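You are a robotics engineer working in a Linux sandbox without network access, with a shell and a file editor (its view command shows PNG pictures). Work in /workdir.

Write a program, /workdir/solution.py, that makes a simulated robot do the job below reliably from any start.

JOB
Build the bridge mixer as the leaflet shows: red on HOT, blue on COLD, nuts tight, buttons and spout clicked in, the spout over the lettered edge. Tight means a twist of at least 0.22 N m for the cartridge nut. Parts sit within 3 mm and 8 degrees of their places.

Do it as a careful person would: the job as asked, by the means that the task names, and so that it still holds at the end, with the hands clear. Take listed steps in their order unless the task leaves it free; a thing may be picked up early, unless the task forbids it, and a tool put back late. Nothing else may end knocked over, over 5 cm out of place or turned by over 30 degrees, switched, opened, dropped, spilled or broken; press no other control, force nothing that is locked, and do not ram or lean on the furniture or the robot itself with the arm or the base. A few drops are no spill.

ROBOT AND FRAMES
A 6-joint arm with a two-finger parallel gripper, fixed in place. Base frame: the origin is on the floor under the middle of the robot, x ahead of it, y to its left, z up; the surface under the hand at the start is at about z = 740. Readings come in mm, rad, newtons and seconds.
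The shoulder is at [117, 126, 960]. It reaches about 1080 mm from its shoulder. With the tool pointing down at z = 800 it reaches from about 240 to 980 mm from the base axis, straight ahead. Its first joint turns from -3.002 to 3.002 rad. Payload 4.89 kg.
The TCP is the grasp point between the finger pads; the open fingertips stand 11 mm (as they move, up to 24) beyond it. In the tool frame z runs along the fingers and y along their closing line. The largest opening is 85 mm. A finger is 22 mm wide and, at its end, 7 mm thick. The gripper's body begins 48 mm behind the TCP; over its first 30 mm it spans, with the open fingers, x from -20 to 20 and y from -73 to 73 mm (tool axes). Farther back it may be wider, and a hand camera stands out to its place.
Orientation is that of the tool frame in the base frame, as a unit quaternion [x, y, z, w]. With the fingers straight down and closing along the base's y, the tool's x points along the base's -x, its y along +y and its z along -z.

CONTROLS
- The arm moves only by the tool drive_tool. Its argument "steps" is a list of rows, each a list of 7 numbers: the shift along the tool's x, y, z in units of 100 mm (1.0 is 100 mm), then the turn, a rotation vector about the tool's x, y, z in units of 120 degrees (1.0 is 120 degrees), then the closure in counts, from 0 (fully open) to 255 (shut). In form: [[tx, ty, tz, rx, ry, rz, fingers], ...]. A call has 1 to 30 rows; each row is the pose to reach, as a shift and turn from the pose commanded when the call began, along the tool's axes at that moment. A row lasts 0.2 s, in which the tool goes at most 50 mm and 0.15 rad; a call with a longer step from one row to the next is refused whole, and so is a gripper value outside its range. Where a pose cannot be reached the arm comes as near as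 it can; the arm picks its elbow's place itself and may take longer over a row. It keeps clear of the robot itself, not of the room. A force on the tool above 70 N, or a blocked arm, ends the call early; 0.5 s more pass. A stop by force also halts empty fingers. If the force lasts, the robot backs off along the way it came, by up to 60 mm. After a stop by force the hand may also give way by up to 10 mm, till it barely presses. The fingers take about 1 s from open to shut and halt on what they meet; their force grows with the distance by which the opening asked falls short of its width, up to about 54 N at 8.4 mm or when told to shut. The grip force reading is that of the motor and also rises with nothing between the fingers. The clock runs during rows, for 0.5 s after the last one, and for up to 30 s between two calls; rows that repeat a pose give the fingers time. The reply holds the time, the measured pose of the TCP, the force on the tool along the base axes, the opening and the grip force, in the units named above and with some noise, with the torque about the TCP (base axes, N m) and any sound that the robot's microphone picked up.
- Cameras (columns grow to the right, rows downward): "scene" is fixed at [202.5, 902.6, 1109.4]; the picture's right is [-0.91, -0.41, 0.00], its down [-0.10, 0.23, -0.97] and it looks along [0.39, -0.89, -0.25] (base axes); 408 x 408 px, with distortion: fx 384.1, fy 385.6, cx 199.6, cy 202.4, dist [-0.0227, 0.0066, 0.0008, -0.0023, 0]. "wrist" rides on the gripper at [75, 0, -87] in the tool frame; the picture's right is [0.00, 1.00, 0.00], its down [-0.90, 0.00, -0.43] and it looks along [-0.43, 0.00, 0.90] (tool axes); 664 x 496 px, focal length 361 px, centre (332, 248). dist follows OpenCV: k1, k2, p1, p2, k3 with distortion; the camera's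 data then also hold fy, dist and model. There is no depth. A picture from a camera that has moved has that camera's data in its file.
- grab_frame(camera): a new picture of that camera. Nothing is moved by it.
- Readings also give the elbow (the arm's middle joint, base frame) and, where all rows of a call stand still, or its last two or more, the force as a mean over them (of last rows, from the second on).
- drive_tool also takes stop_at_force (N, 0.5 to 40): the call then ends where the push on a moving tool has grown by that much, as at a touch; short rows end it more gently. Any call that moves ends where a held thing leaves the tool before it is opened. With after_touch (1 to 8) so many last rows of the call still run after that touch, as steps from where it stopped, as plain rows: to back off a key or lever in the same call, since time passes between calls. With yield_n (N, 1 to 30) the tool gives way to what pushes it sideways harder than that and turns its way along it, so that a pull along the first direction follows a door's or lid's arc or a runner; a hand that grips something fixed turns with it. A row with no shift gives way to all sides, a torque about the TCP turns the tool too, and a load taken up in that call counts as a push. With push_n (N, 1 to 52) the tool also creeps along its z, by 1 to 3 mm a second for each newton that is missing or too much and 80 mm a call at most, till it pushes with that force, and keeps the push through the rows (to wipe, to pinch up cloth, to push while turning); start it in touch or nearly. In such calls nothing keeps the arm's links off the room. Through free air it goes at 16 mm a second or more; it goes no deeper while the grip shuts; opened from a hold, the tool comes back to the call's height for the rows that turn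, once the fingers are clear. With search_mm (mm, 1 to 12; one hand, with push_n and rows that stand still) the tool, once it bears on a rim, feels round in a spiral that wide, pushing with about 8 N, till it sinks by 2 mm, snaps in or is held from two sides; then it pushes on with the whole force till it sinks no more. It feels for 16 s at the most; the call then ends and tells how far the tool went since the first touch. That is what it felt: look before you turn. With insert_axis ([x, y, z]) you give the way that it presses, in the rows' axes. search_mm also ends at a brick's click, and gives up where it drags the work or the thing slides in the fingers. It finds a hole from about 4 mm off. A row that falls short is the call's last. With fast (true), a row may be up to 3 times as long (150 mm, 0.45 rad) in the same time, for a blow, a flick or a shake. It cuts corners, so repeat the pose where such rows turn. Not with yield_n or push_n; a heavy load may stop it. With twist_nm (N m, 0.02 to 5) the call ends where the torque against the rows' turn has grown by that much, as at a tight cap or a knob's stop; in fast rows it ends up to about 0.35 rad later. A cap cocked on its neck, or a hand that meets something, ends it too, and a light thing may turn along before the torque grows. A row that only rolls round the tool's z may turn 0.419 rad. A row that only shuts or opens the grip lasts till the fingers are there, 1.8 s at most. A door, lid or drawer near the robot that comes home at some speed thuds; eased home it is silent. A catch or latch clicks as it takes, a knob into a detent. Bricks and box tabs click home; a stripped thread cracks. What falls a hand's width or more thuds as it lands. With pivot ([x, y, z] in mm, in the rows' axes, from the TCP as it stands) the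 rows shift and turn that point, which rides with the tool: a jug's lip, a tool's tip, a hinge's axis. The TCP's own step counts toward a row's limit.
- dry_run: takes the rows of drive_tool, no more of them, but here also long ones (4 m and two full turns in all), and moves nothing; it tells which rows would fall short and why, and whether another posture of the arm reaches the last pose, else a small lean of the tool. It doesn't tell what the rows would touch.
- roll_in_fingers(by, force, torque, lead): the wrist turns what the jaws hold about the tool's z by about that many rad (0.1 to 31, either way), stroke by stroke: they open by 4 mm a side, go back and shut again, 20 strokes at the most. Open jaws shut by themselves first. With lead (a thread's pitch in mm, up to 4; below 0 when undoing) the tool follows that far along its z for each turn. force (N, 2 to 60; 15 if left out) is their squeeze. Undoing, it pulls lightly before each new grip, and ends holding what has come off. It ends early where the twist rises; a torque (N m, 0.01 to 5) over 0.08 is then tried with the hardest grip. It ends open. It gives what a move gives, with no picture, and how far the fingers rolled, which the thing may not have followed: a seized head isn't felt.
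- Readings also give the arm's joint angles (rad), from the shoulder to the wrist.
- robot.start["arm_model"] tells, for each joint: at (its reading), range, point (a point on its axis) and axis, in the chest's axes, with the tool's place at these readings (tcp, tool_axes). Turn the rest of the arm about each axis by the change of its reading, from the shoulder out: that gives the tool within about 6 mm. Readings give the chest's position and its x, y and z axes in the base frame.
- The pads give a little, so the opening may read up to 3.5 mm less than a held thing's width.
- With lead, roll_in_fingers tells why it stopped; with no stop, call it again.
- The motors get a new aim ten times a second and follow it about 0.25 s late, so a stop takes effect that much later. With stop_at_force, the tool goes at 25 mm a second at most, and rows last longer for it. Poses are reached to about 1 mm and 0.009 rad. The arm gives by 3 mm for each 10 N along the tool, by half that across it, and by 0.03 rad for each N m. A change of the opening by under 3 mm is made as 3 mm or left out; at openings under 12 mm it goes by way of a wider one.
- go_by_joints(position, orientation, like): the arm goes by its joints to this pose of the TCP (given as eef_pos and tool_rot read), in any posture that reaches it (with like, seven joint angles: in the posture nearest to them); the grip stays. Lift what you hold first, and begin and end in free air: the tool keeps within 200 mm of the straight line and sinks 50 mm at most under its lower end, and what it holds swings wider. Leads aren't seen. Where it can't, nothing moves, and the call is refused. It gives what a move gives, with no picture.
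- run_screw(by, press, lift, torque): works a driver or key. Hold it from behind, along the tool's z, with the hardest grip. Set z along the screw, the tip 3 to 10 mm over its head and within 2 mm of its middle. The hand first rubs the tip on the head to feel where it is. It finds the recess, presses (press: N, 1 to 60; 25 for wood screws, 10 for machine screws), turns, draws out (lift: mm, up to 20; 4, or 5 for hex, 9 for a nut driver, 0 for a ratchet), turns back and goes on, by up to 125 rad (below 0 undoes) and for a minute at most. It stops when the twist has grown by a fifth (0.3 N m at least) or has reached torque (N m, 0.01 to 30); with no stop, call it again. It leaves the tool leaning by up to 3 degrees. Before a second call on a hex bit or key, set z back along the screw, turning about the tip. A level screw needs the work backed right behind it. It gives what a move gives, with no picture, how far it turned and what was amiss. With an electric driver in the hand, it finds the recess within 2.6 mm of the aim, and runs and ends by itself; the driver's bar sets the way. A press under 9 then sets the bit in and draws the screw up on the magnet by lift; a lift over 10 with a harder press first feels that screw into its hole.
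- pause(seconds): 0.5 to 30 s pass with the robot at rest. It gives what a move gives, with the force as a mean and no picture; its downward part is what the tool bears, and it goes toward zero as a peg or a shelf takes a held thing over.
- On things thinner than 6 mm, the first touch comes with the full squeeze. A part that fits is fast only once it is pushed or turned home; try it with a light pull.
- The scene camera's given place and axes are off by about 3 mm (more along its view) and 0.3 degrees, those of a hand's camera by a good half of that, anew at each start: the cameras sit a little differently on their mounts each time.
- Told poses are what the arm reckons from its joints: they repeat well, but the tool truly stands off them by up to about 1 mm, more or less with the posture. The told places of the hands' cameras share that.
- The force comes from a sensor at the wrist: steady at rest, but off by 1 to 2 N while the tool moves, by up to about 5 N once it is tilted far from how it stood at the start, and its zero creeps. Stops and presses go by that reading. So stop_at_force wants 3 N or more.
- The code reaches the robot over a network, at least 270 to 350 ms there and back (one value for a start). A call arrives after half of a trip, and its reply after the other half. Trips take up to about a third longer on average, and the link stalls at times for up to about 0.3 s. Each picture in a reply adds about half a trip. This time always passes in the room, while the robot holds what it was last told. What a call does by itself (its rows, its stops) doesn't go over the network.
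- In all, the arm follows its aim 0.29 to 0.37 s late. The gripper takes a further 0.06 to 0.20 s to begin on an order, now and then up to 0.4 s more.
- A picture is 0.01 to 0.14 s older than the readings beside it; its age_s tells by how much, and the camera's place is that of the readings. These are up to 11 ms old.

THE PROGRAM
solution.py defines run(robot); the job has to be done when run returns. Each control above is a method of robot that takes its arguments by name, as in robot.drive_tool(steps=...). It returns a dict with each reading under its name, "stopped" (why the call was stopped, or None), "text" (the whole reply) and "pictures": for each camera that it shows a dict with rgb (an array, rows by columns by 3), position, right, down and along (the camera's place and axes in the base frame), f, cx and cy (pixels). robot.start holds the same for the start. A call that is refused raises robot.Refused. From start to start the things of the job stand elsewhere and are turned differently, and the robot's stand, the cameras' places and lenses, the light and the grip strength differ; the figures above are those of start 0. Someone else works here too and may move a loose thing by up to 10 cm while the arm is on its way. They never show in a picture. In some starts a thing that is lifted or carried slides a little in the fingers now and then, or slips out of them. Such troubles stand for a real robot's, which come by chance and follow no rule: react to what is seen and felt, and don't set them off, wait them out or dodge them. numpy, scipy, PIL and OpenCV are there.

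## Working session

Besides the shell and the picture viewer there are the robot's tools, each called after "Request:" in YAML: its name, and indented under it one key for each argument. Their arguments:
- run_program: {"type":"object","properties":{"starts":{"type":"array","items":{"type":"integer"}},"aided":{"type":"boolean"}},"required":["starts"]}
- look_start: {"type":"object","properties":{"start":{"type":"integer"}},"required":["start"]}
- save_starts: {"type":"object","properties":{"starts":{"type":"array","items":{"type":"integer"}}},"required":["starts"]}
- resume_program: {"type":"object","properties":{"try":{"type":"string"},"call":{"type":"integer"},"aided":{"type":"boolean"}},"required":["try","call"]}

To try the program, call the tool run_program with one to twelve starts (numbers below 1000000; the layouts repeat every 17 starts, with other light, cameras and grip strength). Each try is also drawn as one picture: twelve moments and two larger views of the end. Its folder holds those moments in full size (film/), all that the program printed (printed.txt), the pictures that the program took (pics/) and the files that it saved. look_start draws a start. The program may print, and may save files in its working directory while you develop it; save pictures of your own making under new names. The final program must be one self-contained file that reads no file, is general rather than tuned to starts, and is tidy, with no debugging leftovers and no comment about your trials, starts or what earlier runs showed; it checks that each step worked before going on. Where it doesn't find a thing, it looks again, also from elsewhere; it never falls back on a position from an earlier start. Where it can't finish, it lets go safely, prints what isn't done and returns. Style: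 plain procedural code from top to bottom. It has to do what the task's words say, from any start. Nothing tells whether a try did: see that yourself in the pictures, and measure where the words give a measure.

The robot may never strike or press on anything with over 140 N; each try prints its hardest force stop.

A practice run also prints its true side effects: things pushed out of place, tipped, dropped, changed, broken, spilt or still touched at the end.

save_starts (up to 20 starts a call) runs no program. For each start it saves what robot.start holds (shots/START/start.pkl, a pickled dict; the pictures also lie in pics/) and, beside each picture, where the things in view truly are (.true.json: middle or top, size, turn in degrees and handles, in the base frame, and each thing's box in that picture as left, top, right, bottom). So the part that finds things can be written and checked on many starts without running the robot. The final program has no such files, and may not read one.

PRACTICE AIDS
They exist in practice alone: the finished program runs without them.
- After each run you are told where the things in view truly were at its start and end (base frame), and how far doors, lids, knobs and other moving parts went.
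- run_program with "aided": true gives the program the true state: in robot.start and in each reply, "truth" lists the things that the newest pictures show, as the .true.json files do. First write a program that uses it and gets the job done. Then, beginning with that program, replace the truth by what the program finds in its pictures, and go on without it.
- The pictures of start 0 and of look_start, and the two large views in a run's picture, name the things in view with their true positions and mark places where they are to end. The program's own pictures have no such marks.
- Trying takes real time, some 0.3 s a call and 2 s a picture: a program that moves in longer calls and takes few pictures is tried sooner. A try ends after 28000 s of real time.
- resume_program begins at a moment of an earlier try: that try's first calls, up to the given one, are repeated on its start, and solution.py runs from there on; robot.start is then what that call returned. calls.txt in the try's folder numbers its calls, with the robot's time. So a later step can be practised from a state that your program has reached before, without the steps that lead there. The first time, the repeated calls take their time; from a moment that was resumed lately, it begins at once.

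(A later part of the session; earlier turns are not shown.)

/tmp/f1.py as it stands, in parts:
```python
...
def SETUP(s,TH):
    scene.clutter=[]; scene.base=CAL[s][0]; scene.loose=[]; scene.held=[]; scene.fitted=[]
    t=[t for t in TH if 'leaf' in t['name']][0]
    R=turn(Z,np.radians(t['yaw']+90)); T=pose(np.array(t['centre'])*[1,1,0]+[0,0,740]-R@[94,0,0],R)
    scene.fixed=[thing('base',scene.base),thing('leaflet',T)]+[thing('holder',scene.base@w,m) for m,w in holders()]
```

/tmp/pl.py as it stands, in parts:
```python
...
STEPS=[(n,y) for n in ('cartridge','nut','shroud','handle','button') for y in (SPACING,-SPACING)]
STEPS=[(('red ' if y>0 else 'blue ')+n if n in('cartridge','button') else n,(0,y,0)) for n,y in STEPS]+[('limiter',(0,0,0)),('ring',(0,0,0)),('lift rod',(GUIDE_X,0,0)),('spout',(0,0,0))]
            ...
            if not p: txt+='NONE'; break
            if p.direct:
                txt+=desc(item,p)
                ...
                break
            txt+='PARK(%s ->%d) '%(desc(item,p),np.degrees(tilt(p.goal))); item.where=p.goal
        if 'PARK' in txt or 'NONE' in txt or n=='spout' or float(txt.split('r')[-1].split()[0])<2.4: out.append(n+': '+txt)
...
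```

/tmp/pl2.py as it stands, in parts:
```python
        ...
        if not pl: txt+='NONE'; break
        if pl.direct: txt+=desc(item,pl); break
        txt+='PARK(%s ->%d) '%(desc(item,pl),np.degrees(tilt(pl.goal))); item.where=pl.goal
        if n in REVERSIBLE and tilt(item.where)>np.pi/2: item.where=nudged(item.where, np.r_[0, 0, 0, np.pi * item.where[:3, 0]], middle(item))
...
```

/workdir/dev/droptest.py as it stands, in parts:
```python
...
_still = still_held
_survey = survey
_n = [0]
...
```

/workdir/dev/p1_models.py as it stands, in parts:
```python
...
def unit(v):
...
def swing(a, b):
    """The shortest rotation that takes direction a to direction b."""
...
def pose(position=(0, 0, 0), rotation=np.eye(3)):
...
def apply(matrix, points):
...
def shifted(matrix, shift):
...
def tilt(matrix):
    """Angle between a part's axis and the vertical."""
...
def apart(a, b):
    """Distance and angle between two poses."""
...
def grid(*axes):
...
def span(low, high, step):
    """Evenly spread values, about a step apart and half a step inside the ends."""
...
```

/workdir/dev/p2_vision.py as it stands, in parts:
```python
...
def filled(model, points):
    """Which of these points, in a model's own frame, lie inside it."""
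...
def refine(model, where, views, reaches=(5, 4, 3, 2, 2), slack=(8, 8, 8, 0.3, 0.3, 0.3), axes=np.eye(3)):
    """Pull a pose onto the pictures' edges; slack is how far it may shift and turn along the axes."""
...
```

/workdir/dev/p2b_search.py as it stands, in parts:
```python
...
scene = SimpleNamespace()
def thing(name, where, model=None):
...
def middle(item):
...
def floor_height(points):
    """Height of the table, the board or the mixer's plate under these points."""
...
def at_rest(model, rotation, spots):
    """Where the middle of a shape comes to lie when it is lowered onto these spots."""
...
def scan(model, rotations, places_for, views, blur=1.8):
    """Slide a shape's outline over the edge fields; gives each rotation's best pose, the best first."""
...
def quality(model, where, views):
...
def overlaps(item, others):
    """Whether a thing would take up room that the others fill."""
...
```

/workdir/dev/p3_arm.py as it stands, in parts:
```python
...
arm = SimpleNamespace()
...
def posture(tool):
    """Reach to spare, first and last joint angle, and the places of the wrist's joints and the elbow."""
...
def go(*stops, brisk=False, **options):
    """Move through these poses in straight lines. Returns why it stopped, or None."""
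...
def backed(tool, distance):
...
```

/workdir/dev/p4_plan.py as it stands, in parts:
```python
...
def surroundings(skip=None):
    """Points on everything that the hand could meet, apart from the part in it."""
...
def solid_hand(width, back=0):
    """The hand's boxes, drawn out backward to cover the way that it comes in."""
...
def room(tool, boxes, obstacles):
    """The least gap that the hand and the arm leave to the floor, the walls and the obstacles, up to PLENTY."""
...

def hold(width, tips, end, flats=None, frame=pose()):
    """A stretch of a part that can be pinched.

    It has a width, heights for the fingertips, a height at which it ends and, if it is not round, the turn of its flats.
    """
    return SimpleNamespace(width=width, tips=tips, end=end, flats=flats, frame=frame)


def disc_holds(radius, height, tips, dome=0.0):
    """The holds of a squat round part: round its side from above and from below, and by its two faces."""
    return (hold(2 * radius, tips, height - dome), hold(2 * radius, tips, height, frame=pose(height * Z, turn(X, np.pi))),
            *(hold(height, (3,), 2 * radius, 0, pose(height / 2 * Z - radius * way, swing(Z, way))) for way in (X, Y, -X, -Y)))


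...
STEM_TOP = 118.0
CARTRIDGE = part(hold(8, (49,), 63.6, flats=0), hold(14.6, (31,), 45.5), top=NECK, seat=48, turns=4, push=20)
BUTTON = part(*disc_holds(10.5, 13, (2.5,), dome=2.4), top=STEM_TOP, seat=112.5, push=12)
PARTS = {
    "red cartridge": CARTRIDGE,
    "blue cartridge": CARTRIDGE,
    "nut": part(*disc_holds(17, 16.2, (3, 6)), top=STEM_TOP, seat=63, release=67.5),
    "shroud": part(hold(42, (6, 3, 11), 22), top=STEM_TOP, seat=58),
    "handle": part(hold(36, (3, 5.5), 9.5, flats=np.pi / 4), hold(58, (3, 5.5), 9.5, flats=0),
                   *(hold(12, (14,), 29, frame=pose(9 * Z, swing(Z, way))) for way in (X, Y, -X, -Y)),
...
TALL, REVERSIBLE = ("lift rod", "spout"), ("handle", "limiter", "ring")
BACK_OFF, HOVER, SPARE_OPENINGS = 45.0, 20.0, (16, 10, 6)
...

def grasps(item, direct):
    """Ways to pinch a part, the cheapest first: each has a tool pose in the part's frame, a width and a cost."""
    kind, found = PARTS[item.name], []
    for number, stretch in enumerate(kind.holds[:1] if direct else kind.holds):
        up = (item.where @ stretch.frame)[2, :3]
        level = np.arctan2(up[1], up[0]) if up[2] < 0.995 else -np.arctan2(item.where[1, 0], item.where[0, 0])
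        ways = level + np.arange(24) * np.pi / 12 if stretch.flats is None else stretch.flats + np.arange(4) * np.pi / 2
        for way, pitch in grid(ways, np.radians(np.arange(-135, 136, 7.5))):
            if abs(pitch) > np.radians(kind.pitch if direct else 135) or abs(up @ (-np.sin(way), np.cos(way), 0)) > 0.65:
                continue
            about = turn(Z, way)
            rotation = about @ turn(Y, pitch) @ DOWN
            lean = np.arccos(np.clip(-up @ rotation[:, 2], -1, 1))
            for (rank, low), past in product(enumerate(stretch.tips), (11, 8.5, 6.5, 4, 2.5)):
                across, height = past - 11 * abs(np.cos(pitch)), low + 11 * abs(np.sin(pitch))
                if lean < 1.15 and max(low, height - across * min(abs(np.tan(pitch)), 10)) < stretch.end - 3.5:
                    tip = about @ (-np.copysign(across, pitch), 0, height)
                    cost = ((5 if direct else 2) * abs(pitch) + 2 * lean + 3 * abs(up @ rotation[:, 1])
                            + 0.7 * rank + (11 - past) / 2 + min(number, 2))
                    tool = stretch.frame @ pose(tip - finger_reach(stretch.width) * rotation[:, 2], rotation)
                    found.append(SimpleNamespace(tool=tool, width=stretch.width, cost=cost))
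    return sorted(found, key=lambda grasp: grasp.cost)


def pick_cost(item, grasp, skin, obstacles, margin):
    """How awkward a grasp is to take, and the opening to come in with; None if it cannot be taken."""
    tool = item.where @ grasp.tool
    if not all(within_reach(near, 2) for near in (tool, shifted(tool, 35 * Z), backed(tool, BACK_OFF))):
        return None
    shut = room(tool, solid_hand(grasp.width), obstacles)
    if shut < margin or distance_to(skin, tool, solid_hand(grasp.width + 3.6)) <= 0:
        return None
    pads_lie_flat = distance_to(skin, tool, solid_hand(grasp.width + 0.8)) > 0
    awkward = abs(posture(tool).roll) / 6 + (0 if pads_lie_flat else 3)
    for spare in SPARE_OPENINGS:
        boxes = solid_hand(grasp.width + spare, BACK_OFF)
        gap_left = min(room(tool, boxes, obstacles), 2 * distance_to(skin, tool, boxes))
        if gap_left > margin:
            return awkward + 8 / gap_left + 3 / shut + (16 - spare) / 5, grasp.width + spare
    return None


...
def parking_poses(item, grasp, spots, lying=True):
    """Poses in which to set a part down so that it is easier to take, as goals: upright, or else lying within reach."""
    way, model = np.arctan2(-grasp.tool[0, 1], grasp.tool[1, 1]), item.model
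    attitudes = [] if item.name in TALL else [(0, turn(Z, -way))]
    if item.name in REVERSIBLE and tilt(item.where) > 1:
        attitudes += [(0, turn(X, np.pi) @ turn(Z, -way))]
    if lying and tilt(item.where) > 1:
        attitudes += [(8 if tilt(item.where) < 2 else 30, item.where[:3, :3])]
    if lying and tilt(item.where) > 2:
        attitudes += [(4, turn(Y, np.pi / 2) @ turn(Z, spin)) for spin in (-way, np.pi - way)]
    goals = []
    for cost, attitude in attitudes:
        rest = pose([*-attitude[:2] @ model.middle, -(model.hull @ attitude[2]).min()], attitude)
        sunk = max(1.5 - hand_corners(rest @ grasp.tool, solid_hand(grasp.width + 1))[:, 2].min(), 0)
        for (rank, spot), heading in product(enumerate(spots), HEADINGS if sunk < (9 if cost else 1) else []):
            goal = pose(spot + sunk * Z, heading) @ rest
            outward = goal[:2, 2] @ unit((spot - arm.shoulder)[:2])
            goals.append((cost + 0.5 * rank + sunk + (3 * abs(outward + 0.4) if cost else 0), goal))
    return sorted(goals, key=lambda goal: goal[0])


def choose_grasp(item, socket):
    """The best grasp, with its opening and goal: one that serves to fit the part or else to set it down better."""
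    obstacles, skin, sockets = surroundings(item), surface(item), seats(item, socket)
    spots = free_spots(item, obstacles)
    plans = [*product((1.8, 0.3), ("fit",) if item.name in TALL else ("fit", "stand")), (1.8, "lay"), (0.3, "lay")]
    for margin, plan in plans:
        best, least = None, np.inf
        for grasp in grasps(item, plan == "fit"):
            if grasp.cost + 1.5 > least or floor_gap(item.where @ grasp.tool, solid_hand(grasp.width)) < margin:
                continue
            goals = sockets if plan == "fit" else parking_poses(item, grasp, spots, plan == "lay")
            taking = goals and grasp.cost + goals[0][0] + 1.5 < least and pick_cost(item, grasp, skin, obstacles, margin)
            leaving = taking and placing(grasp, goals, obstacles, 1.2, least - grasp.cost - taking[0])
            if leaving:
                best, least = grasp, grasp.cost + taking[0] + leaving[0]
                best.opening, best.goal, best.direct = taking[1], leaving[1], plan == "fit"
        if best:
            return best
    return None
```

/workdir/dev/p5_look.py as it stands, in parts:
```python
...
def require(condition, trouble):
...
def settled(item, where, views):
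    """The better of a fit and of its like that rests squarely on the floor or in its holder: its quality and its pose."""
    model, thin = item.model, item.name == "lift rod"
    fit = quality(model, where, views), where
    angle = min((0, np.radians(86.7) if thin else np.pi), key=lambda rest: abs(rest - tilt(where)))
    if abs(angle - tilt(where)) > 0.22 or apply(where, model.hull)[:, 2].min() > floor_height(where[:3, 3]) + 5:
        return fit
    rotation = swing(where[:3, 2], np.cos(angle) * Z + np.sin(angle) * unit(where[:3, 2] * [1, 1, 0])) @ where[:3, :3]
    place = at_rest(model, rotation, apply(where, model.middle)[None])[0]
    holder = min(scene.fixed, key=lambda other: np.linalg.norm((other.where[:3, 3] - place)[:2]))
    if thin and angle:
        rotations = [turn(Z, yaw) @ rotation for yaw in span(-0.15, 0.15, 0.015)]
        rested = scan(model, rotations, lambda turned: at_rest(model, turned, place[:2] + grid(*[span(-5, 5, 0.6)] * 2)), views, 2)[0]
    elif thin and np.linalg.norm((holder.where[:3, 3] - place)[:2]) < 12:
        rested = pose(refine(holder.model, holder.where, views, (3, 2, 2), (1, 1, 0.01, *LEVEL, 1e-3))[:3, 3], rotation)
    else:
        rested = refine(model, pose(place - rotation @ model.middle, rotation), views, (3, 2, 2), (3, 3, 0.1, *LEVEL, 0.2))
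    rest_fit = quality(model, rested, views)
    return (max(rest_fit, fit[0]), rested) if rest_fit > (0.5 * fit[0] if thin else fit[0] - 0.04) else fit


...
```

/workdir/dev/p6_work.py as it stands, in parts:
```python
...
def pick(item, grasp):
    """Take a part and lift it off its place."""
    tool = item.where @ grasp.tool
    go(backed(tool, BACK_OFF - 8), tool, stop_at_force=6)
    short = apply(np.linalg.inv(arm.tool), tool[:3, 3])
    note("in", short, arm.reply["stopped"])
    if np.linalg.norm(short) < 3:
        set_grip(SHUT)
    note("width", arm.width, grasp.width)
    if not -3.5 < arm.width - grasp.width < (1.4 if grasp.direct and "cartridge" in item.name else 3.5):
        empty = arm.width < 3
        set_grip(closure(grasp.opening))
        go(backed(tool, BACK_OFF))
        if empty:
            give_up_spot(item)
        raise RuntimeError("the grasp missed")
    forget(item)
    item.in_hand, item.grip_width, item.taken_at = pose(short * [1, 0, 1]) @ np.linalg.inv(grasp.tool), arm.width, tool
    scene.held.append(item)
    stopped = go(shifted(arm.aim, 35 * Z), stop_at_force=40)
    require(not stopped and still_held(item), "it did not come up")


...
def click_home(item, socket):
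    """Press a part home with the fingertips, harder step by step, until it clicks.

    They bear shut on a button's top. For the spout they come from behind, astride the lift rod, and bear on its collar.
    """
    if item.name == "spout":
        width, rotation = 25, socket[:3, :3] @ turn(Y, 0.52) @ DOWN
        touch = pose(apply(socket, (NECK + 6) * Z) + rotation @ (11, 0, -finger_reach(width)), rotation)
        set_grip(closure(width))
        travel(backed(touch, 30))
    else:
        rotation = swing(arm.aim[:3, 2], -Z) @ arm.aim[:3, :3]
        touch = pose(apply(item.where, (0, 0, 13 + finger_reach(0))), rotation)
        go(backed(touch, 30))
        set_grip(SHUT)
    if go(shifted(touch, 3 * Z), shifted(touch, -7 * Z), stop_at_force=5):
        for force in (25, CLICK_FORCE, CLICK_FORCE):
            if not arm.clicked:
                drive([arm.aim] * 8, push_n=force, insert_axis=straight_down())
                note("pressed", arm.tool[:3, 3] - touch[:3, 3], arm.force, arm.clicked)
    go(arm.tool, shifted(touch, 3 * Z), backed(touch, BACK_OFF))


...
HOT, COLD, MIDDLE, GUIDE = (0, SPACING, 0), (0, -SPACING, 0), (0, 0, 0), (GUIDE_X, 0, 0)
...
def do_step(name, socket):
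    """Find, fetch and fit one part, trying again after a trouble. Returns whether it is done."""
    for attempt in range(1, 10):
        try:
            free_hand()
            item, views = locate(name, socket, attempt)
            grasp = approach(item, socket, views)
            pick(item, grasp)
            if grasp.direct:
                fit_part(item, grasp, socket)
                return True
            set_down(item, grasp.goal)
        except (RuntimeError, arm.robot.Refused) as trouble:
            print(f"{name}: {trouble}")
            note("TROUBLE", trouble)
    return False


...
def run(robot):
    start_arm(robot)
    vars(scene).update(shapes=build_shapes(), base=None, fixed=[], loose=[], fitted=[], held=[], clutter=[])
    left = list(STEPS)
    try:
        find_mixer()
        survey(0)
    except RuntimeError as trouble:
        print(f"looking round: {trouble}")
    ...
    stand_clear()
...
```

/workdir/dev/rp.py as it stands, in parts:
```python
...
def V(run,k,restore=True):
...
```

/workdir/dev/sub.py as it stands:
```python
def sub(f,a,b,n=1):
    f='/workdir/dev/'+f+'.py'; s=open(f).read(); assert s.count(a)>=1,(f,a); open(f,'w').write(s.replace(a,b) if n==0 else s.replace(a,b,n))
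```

View /tmp/a.png

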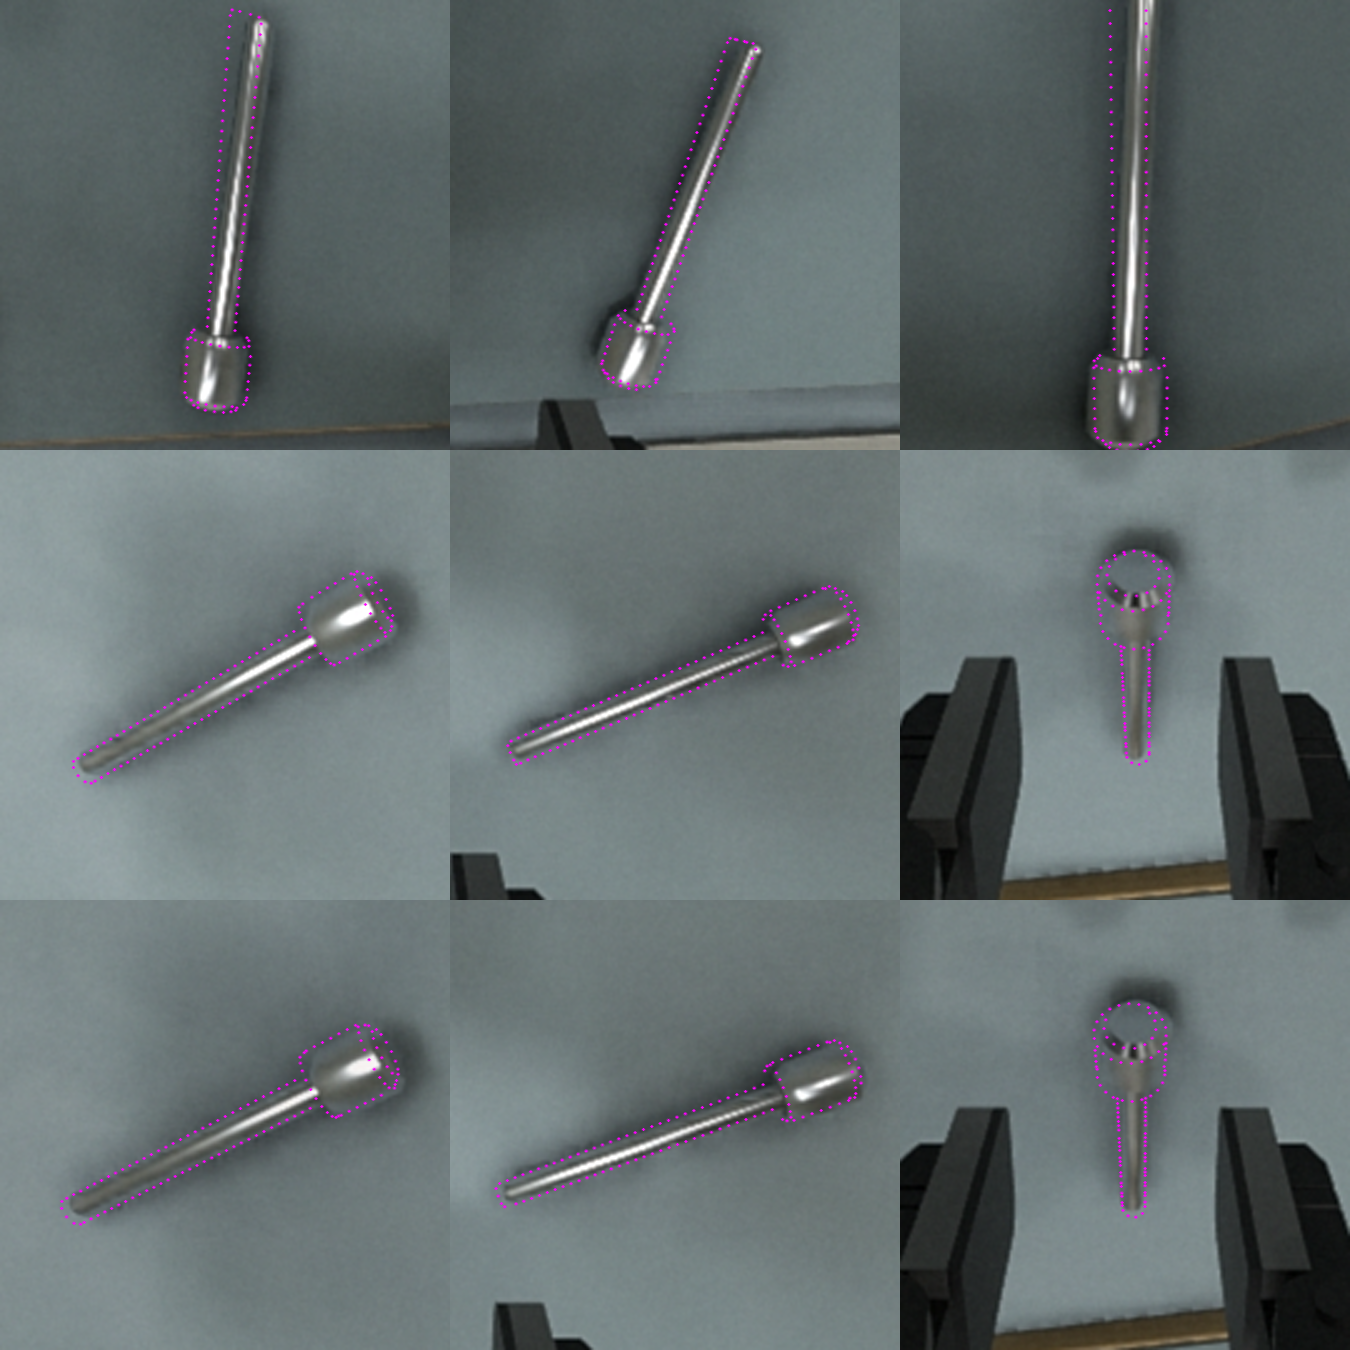

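```bash
cd /workdir && export OMP_NUM_THREADS=1 OPENBLAS_NUM_THREADS=1 && python3 - <<'E'
exec(open('dev/sub.py').read())
sub('p5_look','''        rested = scan(model, rotations, lambda turned: at_rest(model, turned, place[:2] + grid(*[span(-5, 5, 0.6)] * 2)), views, 2)[0]
''','''        rough = scan(model, rotations, lambda turned: at_rest(model, turned, place[:2] + grid(*[span(-5, 5, 0.6)] * 2)), views, 2)[0]
        along = unit(rough[:3, 2] * [1, 1, 0])
        rested = max((shifted(rough, a * along + b * np.cross(Z, along)) for a, b in grid(range(-8, 9), (-0.6, 0, 0.6))),
                     key=lambda guess: quality(model, guess, views))
''')
sub('p4_plan','''def hold(width, tips, end, flats=None, frame=pose()):
    """A stretch of a part that can be pinched.

    It has a width, heights for the fingertips, a height at which it ends and, if it is not round, the turn of its flats.
    """
    return SimpleNamespace(width=width, tips=tips, end=end, flats=flats, frame=frame)
''','''SQUARE, TWO_WAYS = np.arange(4) * np.pi / 2, np.array([0, np.pi])


def hold(width, tips, end, flats=None, frame=pose(), pitch=135):
    """A stretch of a part that can be pinched.

    It has a width, heights for the fingertips, a height at which it ends, the turns of its flats if it is not round,
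    and the most slant of the hand to it in degrees.
    """
    return SimpleNamespace(width=width, tips=tips, end=end, flats=flats, frame=frame, pitch=pitch)
''')
sub('p4_plan','''hold(height, (3,), 2 * radius, 0, pose(height / 2 * Z - radius * way, swing(Z, way))) for way in (X, Y, -X, -Y)))
''','''hold(height, (3,), 2 * radius, TWO_WAYS + np.pi / 2, pose(rotation=turn(Z, way)) @ faces) for way in SQUARE))


def outline_holds(item):
    """Holds across a part's outline just as it lies, for when none of its own holds is free."""
    for heading in (turn(Z, way) for way in span(0, np.pi, np.pi / 18)):
        points = apply(item.where, item.model.hull) @ heading
        low, high = points.min(0), points.max(0)
        frame = np.linalg.inv(item.where) @ pose(heading @ [*(low + high)[:2] / 2, low[2]], heading)
        if high[1] - low[1] < 66:
            yield hold(high[1] - low[1], (2, 5), high[2] - low[2], TWO_WAYS, frame, pitch=65)
''')
sub('p4_plan','''and by its two faces."""
''','''and by its two faces."""
    faces = pose((-radius, 0, height / 2), swing(Z, X))
''')
sub('p4_plan','hold(8, (49,), 63.6, flats=0)','hold(8, (49,), 63.6, SQUARE)')
sub('p4_plan','hold(36, (3, 5.5), 9.5, flats=np.pi / 4), hold(58, (3, 5.5), 9.5, flats=0)','hold(36, (3, 5.5), 9.5, SQUARE + np.pi / 4, pitch=16), hold(58, (3, 5.5), 9.5, SQUARE)')
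sub('p4_plan','''def grasps(item, direct):
    """Ways to pinch a part, the cheapest first: each has a tool pose in the part's frame, a width and a cost."""
    kind, found = PARTS[item.name], []
    for number, stretch in enumerate(kind.holds[:1] if direct else kind.holds):
''','''def grasps(item, plan):
    """Ways to pinch a part, the cheapest first: each has a tool pose in the part's frame, a width and a cost."""
    kind, direct, found = PARTS[item.name], plan == "fit", []
    for number, stretch in enumerate(outline_holds(item) if plan == "shift" else kind.holds[:1] if direct else kind.holds):
''')
sub('p4_plan','''if stretch.flats is None else stretch.flats + np.arange(4) * np.pi / 2''','''if stretch.flats is None else stretch.flats''')
sub('p4_plan','''np.radians(kind.pitch if direct else 135)''','''np.radians(kind.pitch if direct else stretch.pitch)''')
sub('p4_plan','''                            + 0.7 * rank + (11 - past) / 2 + min(number, 2))''','''                            + 0.7 * rank + (11 - past) / 2 + min(number, 2) * (plan != "shift"))''')
sub('p4_plan','''    awkward = abs(posture(tool).roll) / 6 + (0 if pads_lie_flat else 3)
''','''    failures = sum(shift < 12 and twist < 0.3 for shift, twist in (apart(tool, other) for other in scene.missed))
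    if failures > 1:
        return None
    awkward = abs(posture(tool).roll) / 6 + (0 if pads_lie_flat else 3) + 3 * failures
''')
sub('p4_plan','''    plans = [*product((1.8, 0.3), ("fit",) if item.name in TALL else ("fit", "stand")), (1.8, "lay"), (0.3, "lay")]
''','''    plans = [*product((1.8, 0.3), ("fit",) if item.name in TALL else ("fit", "stand")), *product((1.8, 0.3), ("lay", "shift"))]
''')
sub('p4_plan','''grasps(item, plan == "fit"):''','''grasps(item, plan):''')
sub('p4_plan','''parking_poses(item, grasp, spots, plan == "lay")''','''parking_poses(item, grasp, spots, plan != "stand")''')
sub('p4_plan','''best.opening, best.goal, best.direct = taking[1], leaving[1], plan == "fit"''','''best.opening, best.goal, best.plan = taking[1], leaving[1], plan''')
sub('p4_plan','''    if lying and tilt(item.where) > 1:
        attitudes += [(8 if tilt(item.where) < 2 else 30, item.where[:3, :3])]
''','''    if lying:
        attitudes += [(8 if 1 < tilt(item.where) < 2 else 30, item.where[:3, :3])]
''')
sub('p6_work','''    if not -3.5 < arm.width - grasp.width < (1.4 if grasp.direct and "cartridge" in item.name else 3.5):
        empty = arm.width < 3
''','''    narrowest = 5 if grasp.plan == "shift" else grasp.width - 3.5
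    if not narrowest < arm.width < grasp.width + (1.4 if grasp.plan == "fit" and "cartridge" in item.name else 3.5):
        empty = arm.width < 3
        scene.missed.append(tool)
''')
sub('p6_work','''            if grasp.direct:''','''            if grasp.plan == "fit":''')
sub('p6_work','''held=[], clutter=[])''','''held=[], clutter=[], missed=[])''')
sub('p6_work','''    go(arm.tool, shifted(touch, 3 * Z), backed(touch, BACK_OFF))
''','''    go(arm.tool, shifted(touch, 3 * Z))
    go(backed(touch, BACK_OFF))
''')
sub('debug',''''direct' if grasp.direct else 'PARK\'''',''''direct' if grasp.plan == 'fit' else 'PARK-' + grasp.plan''')
E
sed -i 's/scene.clutter=\[\];/scene.clutter=[]; scene.missed=[];/' dev/rp.py /tmp/f1.py; sed -i "s/pl\.direct/pl.plan=='fit'/; s/'PARK(%s ->%d) '%(desc/pl.plan+'(%s ->%d) '%(desc/" /tmp/pl2.py; sed -i "s/p\.direct/p.plan=='fit'/; s/item.where=p.goal$/item.where=p.goal if not (n in REVERSIBLE and tilt(p.goal)>2) else nudged(p.goal,np.r_[0,0,0,np.pi*p.goal[:3,0]],apply(p.goal,item.model.middle))/" /tmp/pl.py
python3 - <<'E'
exec(open('dev/rp.py').read())
exec(open('/tmp/pl.py').read().split('STEPS=[(n,y)')[0].split('\n',1)[1])
def desc(item,gr):
    T=item.where@gr.tool
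    return '%s w%d p%d l%d o%d r%.1f'%(gr.plan,gr.width,np.degrees(np.arccos(np.clip(-gr.tool[2,2],-1,1))),np.degrees(np.arccos(np.clip(-T[2,2],-1,1))),gr.opening-gr.width,room(T,solid_hand(gr.opening,45),surroundings(item)))
for run,k,name in (('015_start8',92,'blue button'),('015_start11',96,'blue button'),('015_start12',69,'handle')):
    v=V(run,k); it=[i for i in scene.loose if i.name==name][0]; t0=time.time()
    gr=choose_grasp(it,scene.base@pose(COLD)); print(run,gr and desc(it,gr),time.time()-t0)
for ks in ((131,132),(131,132,133),(135,136),(135,136,137),(151,152),(151,152,153),(151,152,153,154)):
    vs=[V('015_start10',k) for k in ks]; it=[i for i in scene.loose if i.name=='lift rod'][0]; m=it.model
    t=[t for t in vs[-1].truth if t['name']=='lift rod'][0]
    w=shifted(it.where,(np.array(t['centre'])-middle(it))*[1,1,0]+[2,-1,0]); f,w=settled(it,refine(m,w,vs,(4,3,2,2)),vs); print(ks,round(f,2),(apply(w,m.middle)-t['centre']).round(1))
E
```

```text
015_start8 shift w21 p109 l29 o16 r2.0 2.6554882526397705
015_start11 None 26.046059608459473
015_start12 stand w36 p15 l19 o16 r6.2 0.7125794887542725
(131, 132) 0.33 [-0.1  0.5  0.1]
(131, 132, 133) 0.35 [-0.4  0.   0.1]
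(135, 136) 0.32 [-1.1 -1.7  0.1]
(135, 136, 137) 0.31 [0.3 2.2 0.1]
(151, 152) 0.3 [-1.6 -1.3  0.1]
(151, 152, 153) 0.27 [-0.   3.5  0.1]
(151, 152, 153, 154) 0.31 [-0.8  2.2  0.1]
```

```bash
cd /workdir && export OMP_NUM_THREADS=1 OPENBLAS_NUM_THREADS=1 && cat > /tmp/pl3.py <<'E'
exec(open('/tmp/pl.py').read().split("if __name__")[0])
rng=np.random.default_rng(int(sys.argv[1])); t00=time.time()
ATT={'cartridge':[83],'nut':[0,90,180],'shroud':[0,90,180],'handle':[0],'button':[0,90,180],'limiter':[0,90],'ring':[0,90],'rod':[86.7]}
L,TH=LD(0); out=[]
while time.time()-t00<float(sys.argv[2]):
    SETUP(0,TH); arm.shoulder=np.array([60,0,960.])+scene.base[:3,3]*[1,1,0]-[rng.choice([660,710,760,810]),rng.choice([-15,85,135]),0]
    k=rng.integers(13); n,c=STEPS[k]
    for n2,c2 in STEPS[:k]: scene.fitted.append(thing(n2,scene.base@pose(c2)@pose(PARTS[n2].seat*Z)))
    m=scene.shapes[n]; a=rng.choice(ATT[n.split()[-1]])
    for _ in range(3000):
        R=turn(Z,rng.uniform(0,6.28))@turn(Y,np.radians(a))@turn(Z,rng.choice([-1,1])*np.pi/2)
        p=np.array([rng.uniform(-85,85),rng.uniform(-165,165),0]); sp=apply(scene.base,p)
        item=thing(n,pose(at_rest(m,R,sp[None])[0]-R@m.middle,R))
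        H=apply(item.where,m.hull); fl=floor_height(H)
        on=floor_height(sp)>760
        if (on or fl.max()==fl.min()) and not overlaps(item,scene.fixed+scene.fitted) and not any(filled(o.model,apply(np.linalg.inv(o.where),H[H[:,2]>H[:,2].min()+2])).any() for o in scene.fixed+scene.fitted): break
    scene.loose=[item]; sock=scene.base@pose(c); t0=time.time()
    pl=choose_grasp(item,sock)
    if not pl: out.append((n,item.where,k,arm.shoulder)); pickle.dump(out,open(f'/tmp/none{sys.argv[1]}.pkl','wb'))
    print(k,n,a,p[:2].round(),'plate' if on else 'board',pl.plan if pl else 'NONE','%ds'%(time.time()-t0),flush=True)
E
(timeout 560 python3 /tmp/pl3.py 1 480 > /tmp/o1.txt 2>&1 &) ; timeout 560 python3 /tmp/pl3.py 2 480 > /tmp/o2.txt 2>&1; sleep 10; cat /tmp/o1.txt /tmp/o2.txt | awk '{print $(NF-2),$(NF-1)}' | sort | uniq -c; grep -h NONE /tmp/o1.txt /tmp/o2.txt
```

```text
      1 board NONE
     69 board fit
     56 board lay
      5 board shift
     41 board stand
      5 plate NONE
    106 plate fit
     54 plate lay
     11 plate shift
     93 plate stand
12 lift rod 86.7 [-29.  26.] plate NONE 17s
8 red button 0 [ 20. -45.] plate NONE 33s
12 lift rod 86.7 [67. 13.] board NONE 1s
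3 nut 180 [ 32. -37.] plate NONE 37s
10 limiter 0 [17. 45.] plate NONE 67s
9 blue button 90 [30. 22.] plate NONE 44s
```

```bash
cd /workdir && cat >> dev/debug.py <<'E'


_survey, _n = survey, [0]
def survey(round_):
    _n[0] += 1
    require(_n[0] < 7, 'test: too many surveys')
    _survey(round_)
E
python3 - <<'E'
s=open('/workdir/dev/droptest.py').read(); open('/workdir/dev/droptest.py','w').write(s[:s.index('_survey = survey')])
E
python3 dev/build.py && df -h /workdir | tail -1 && du -sh runs
```

```text
1773 lines
/dev/vda        252G  3.7G   78G   5% /
2.3G	runs
```

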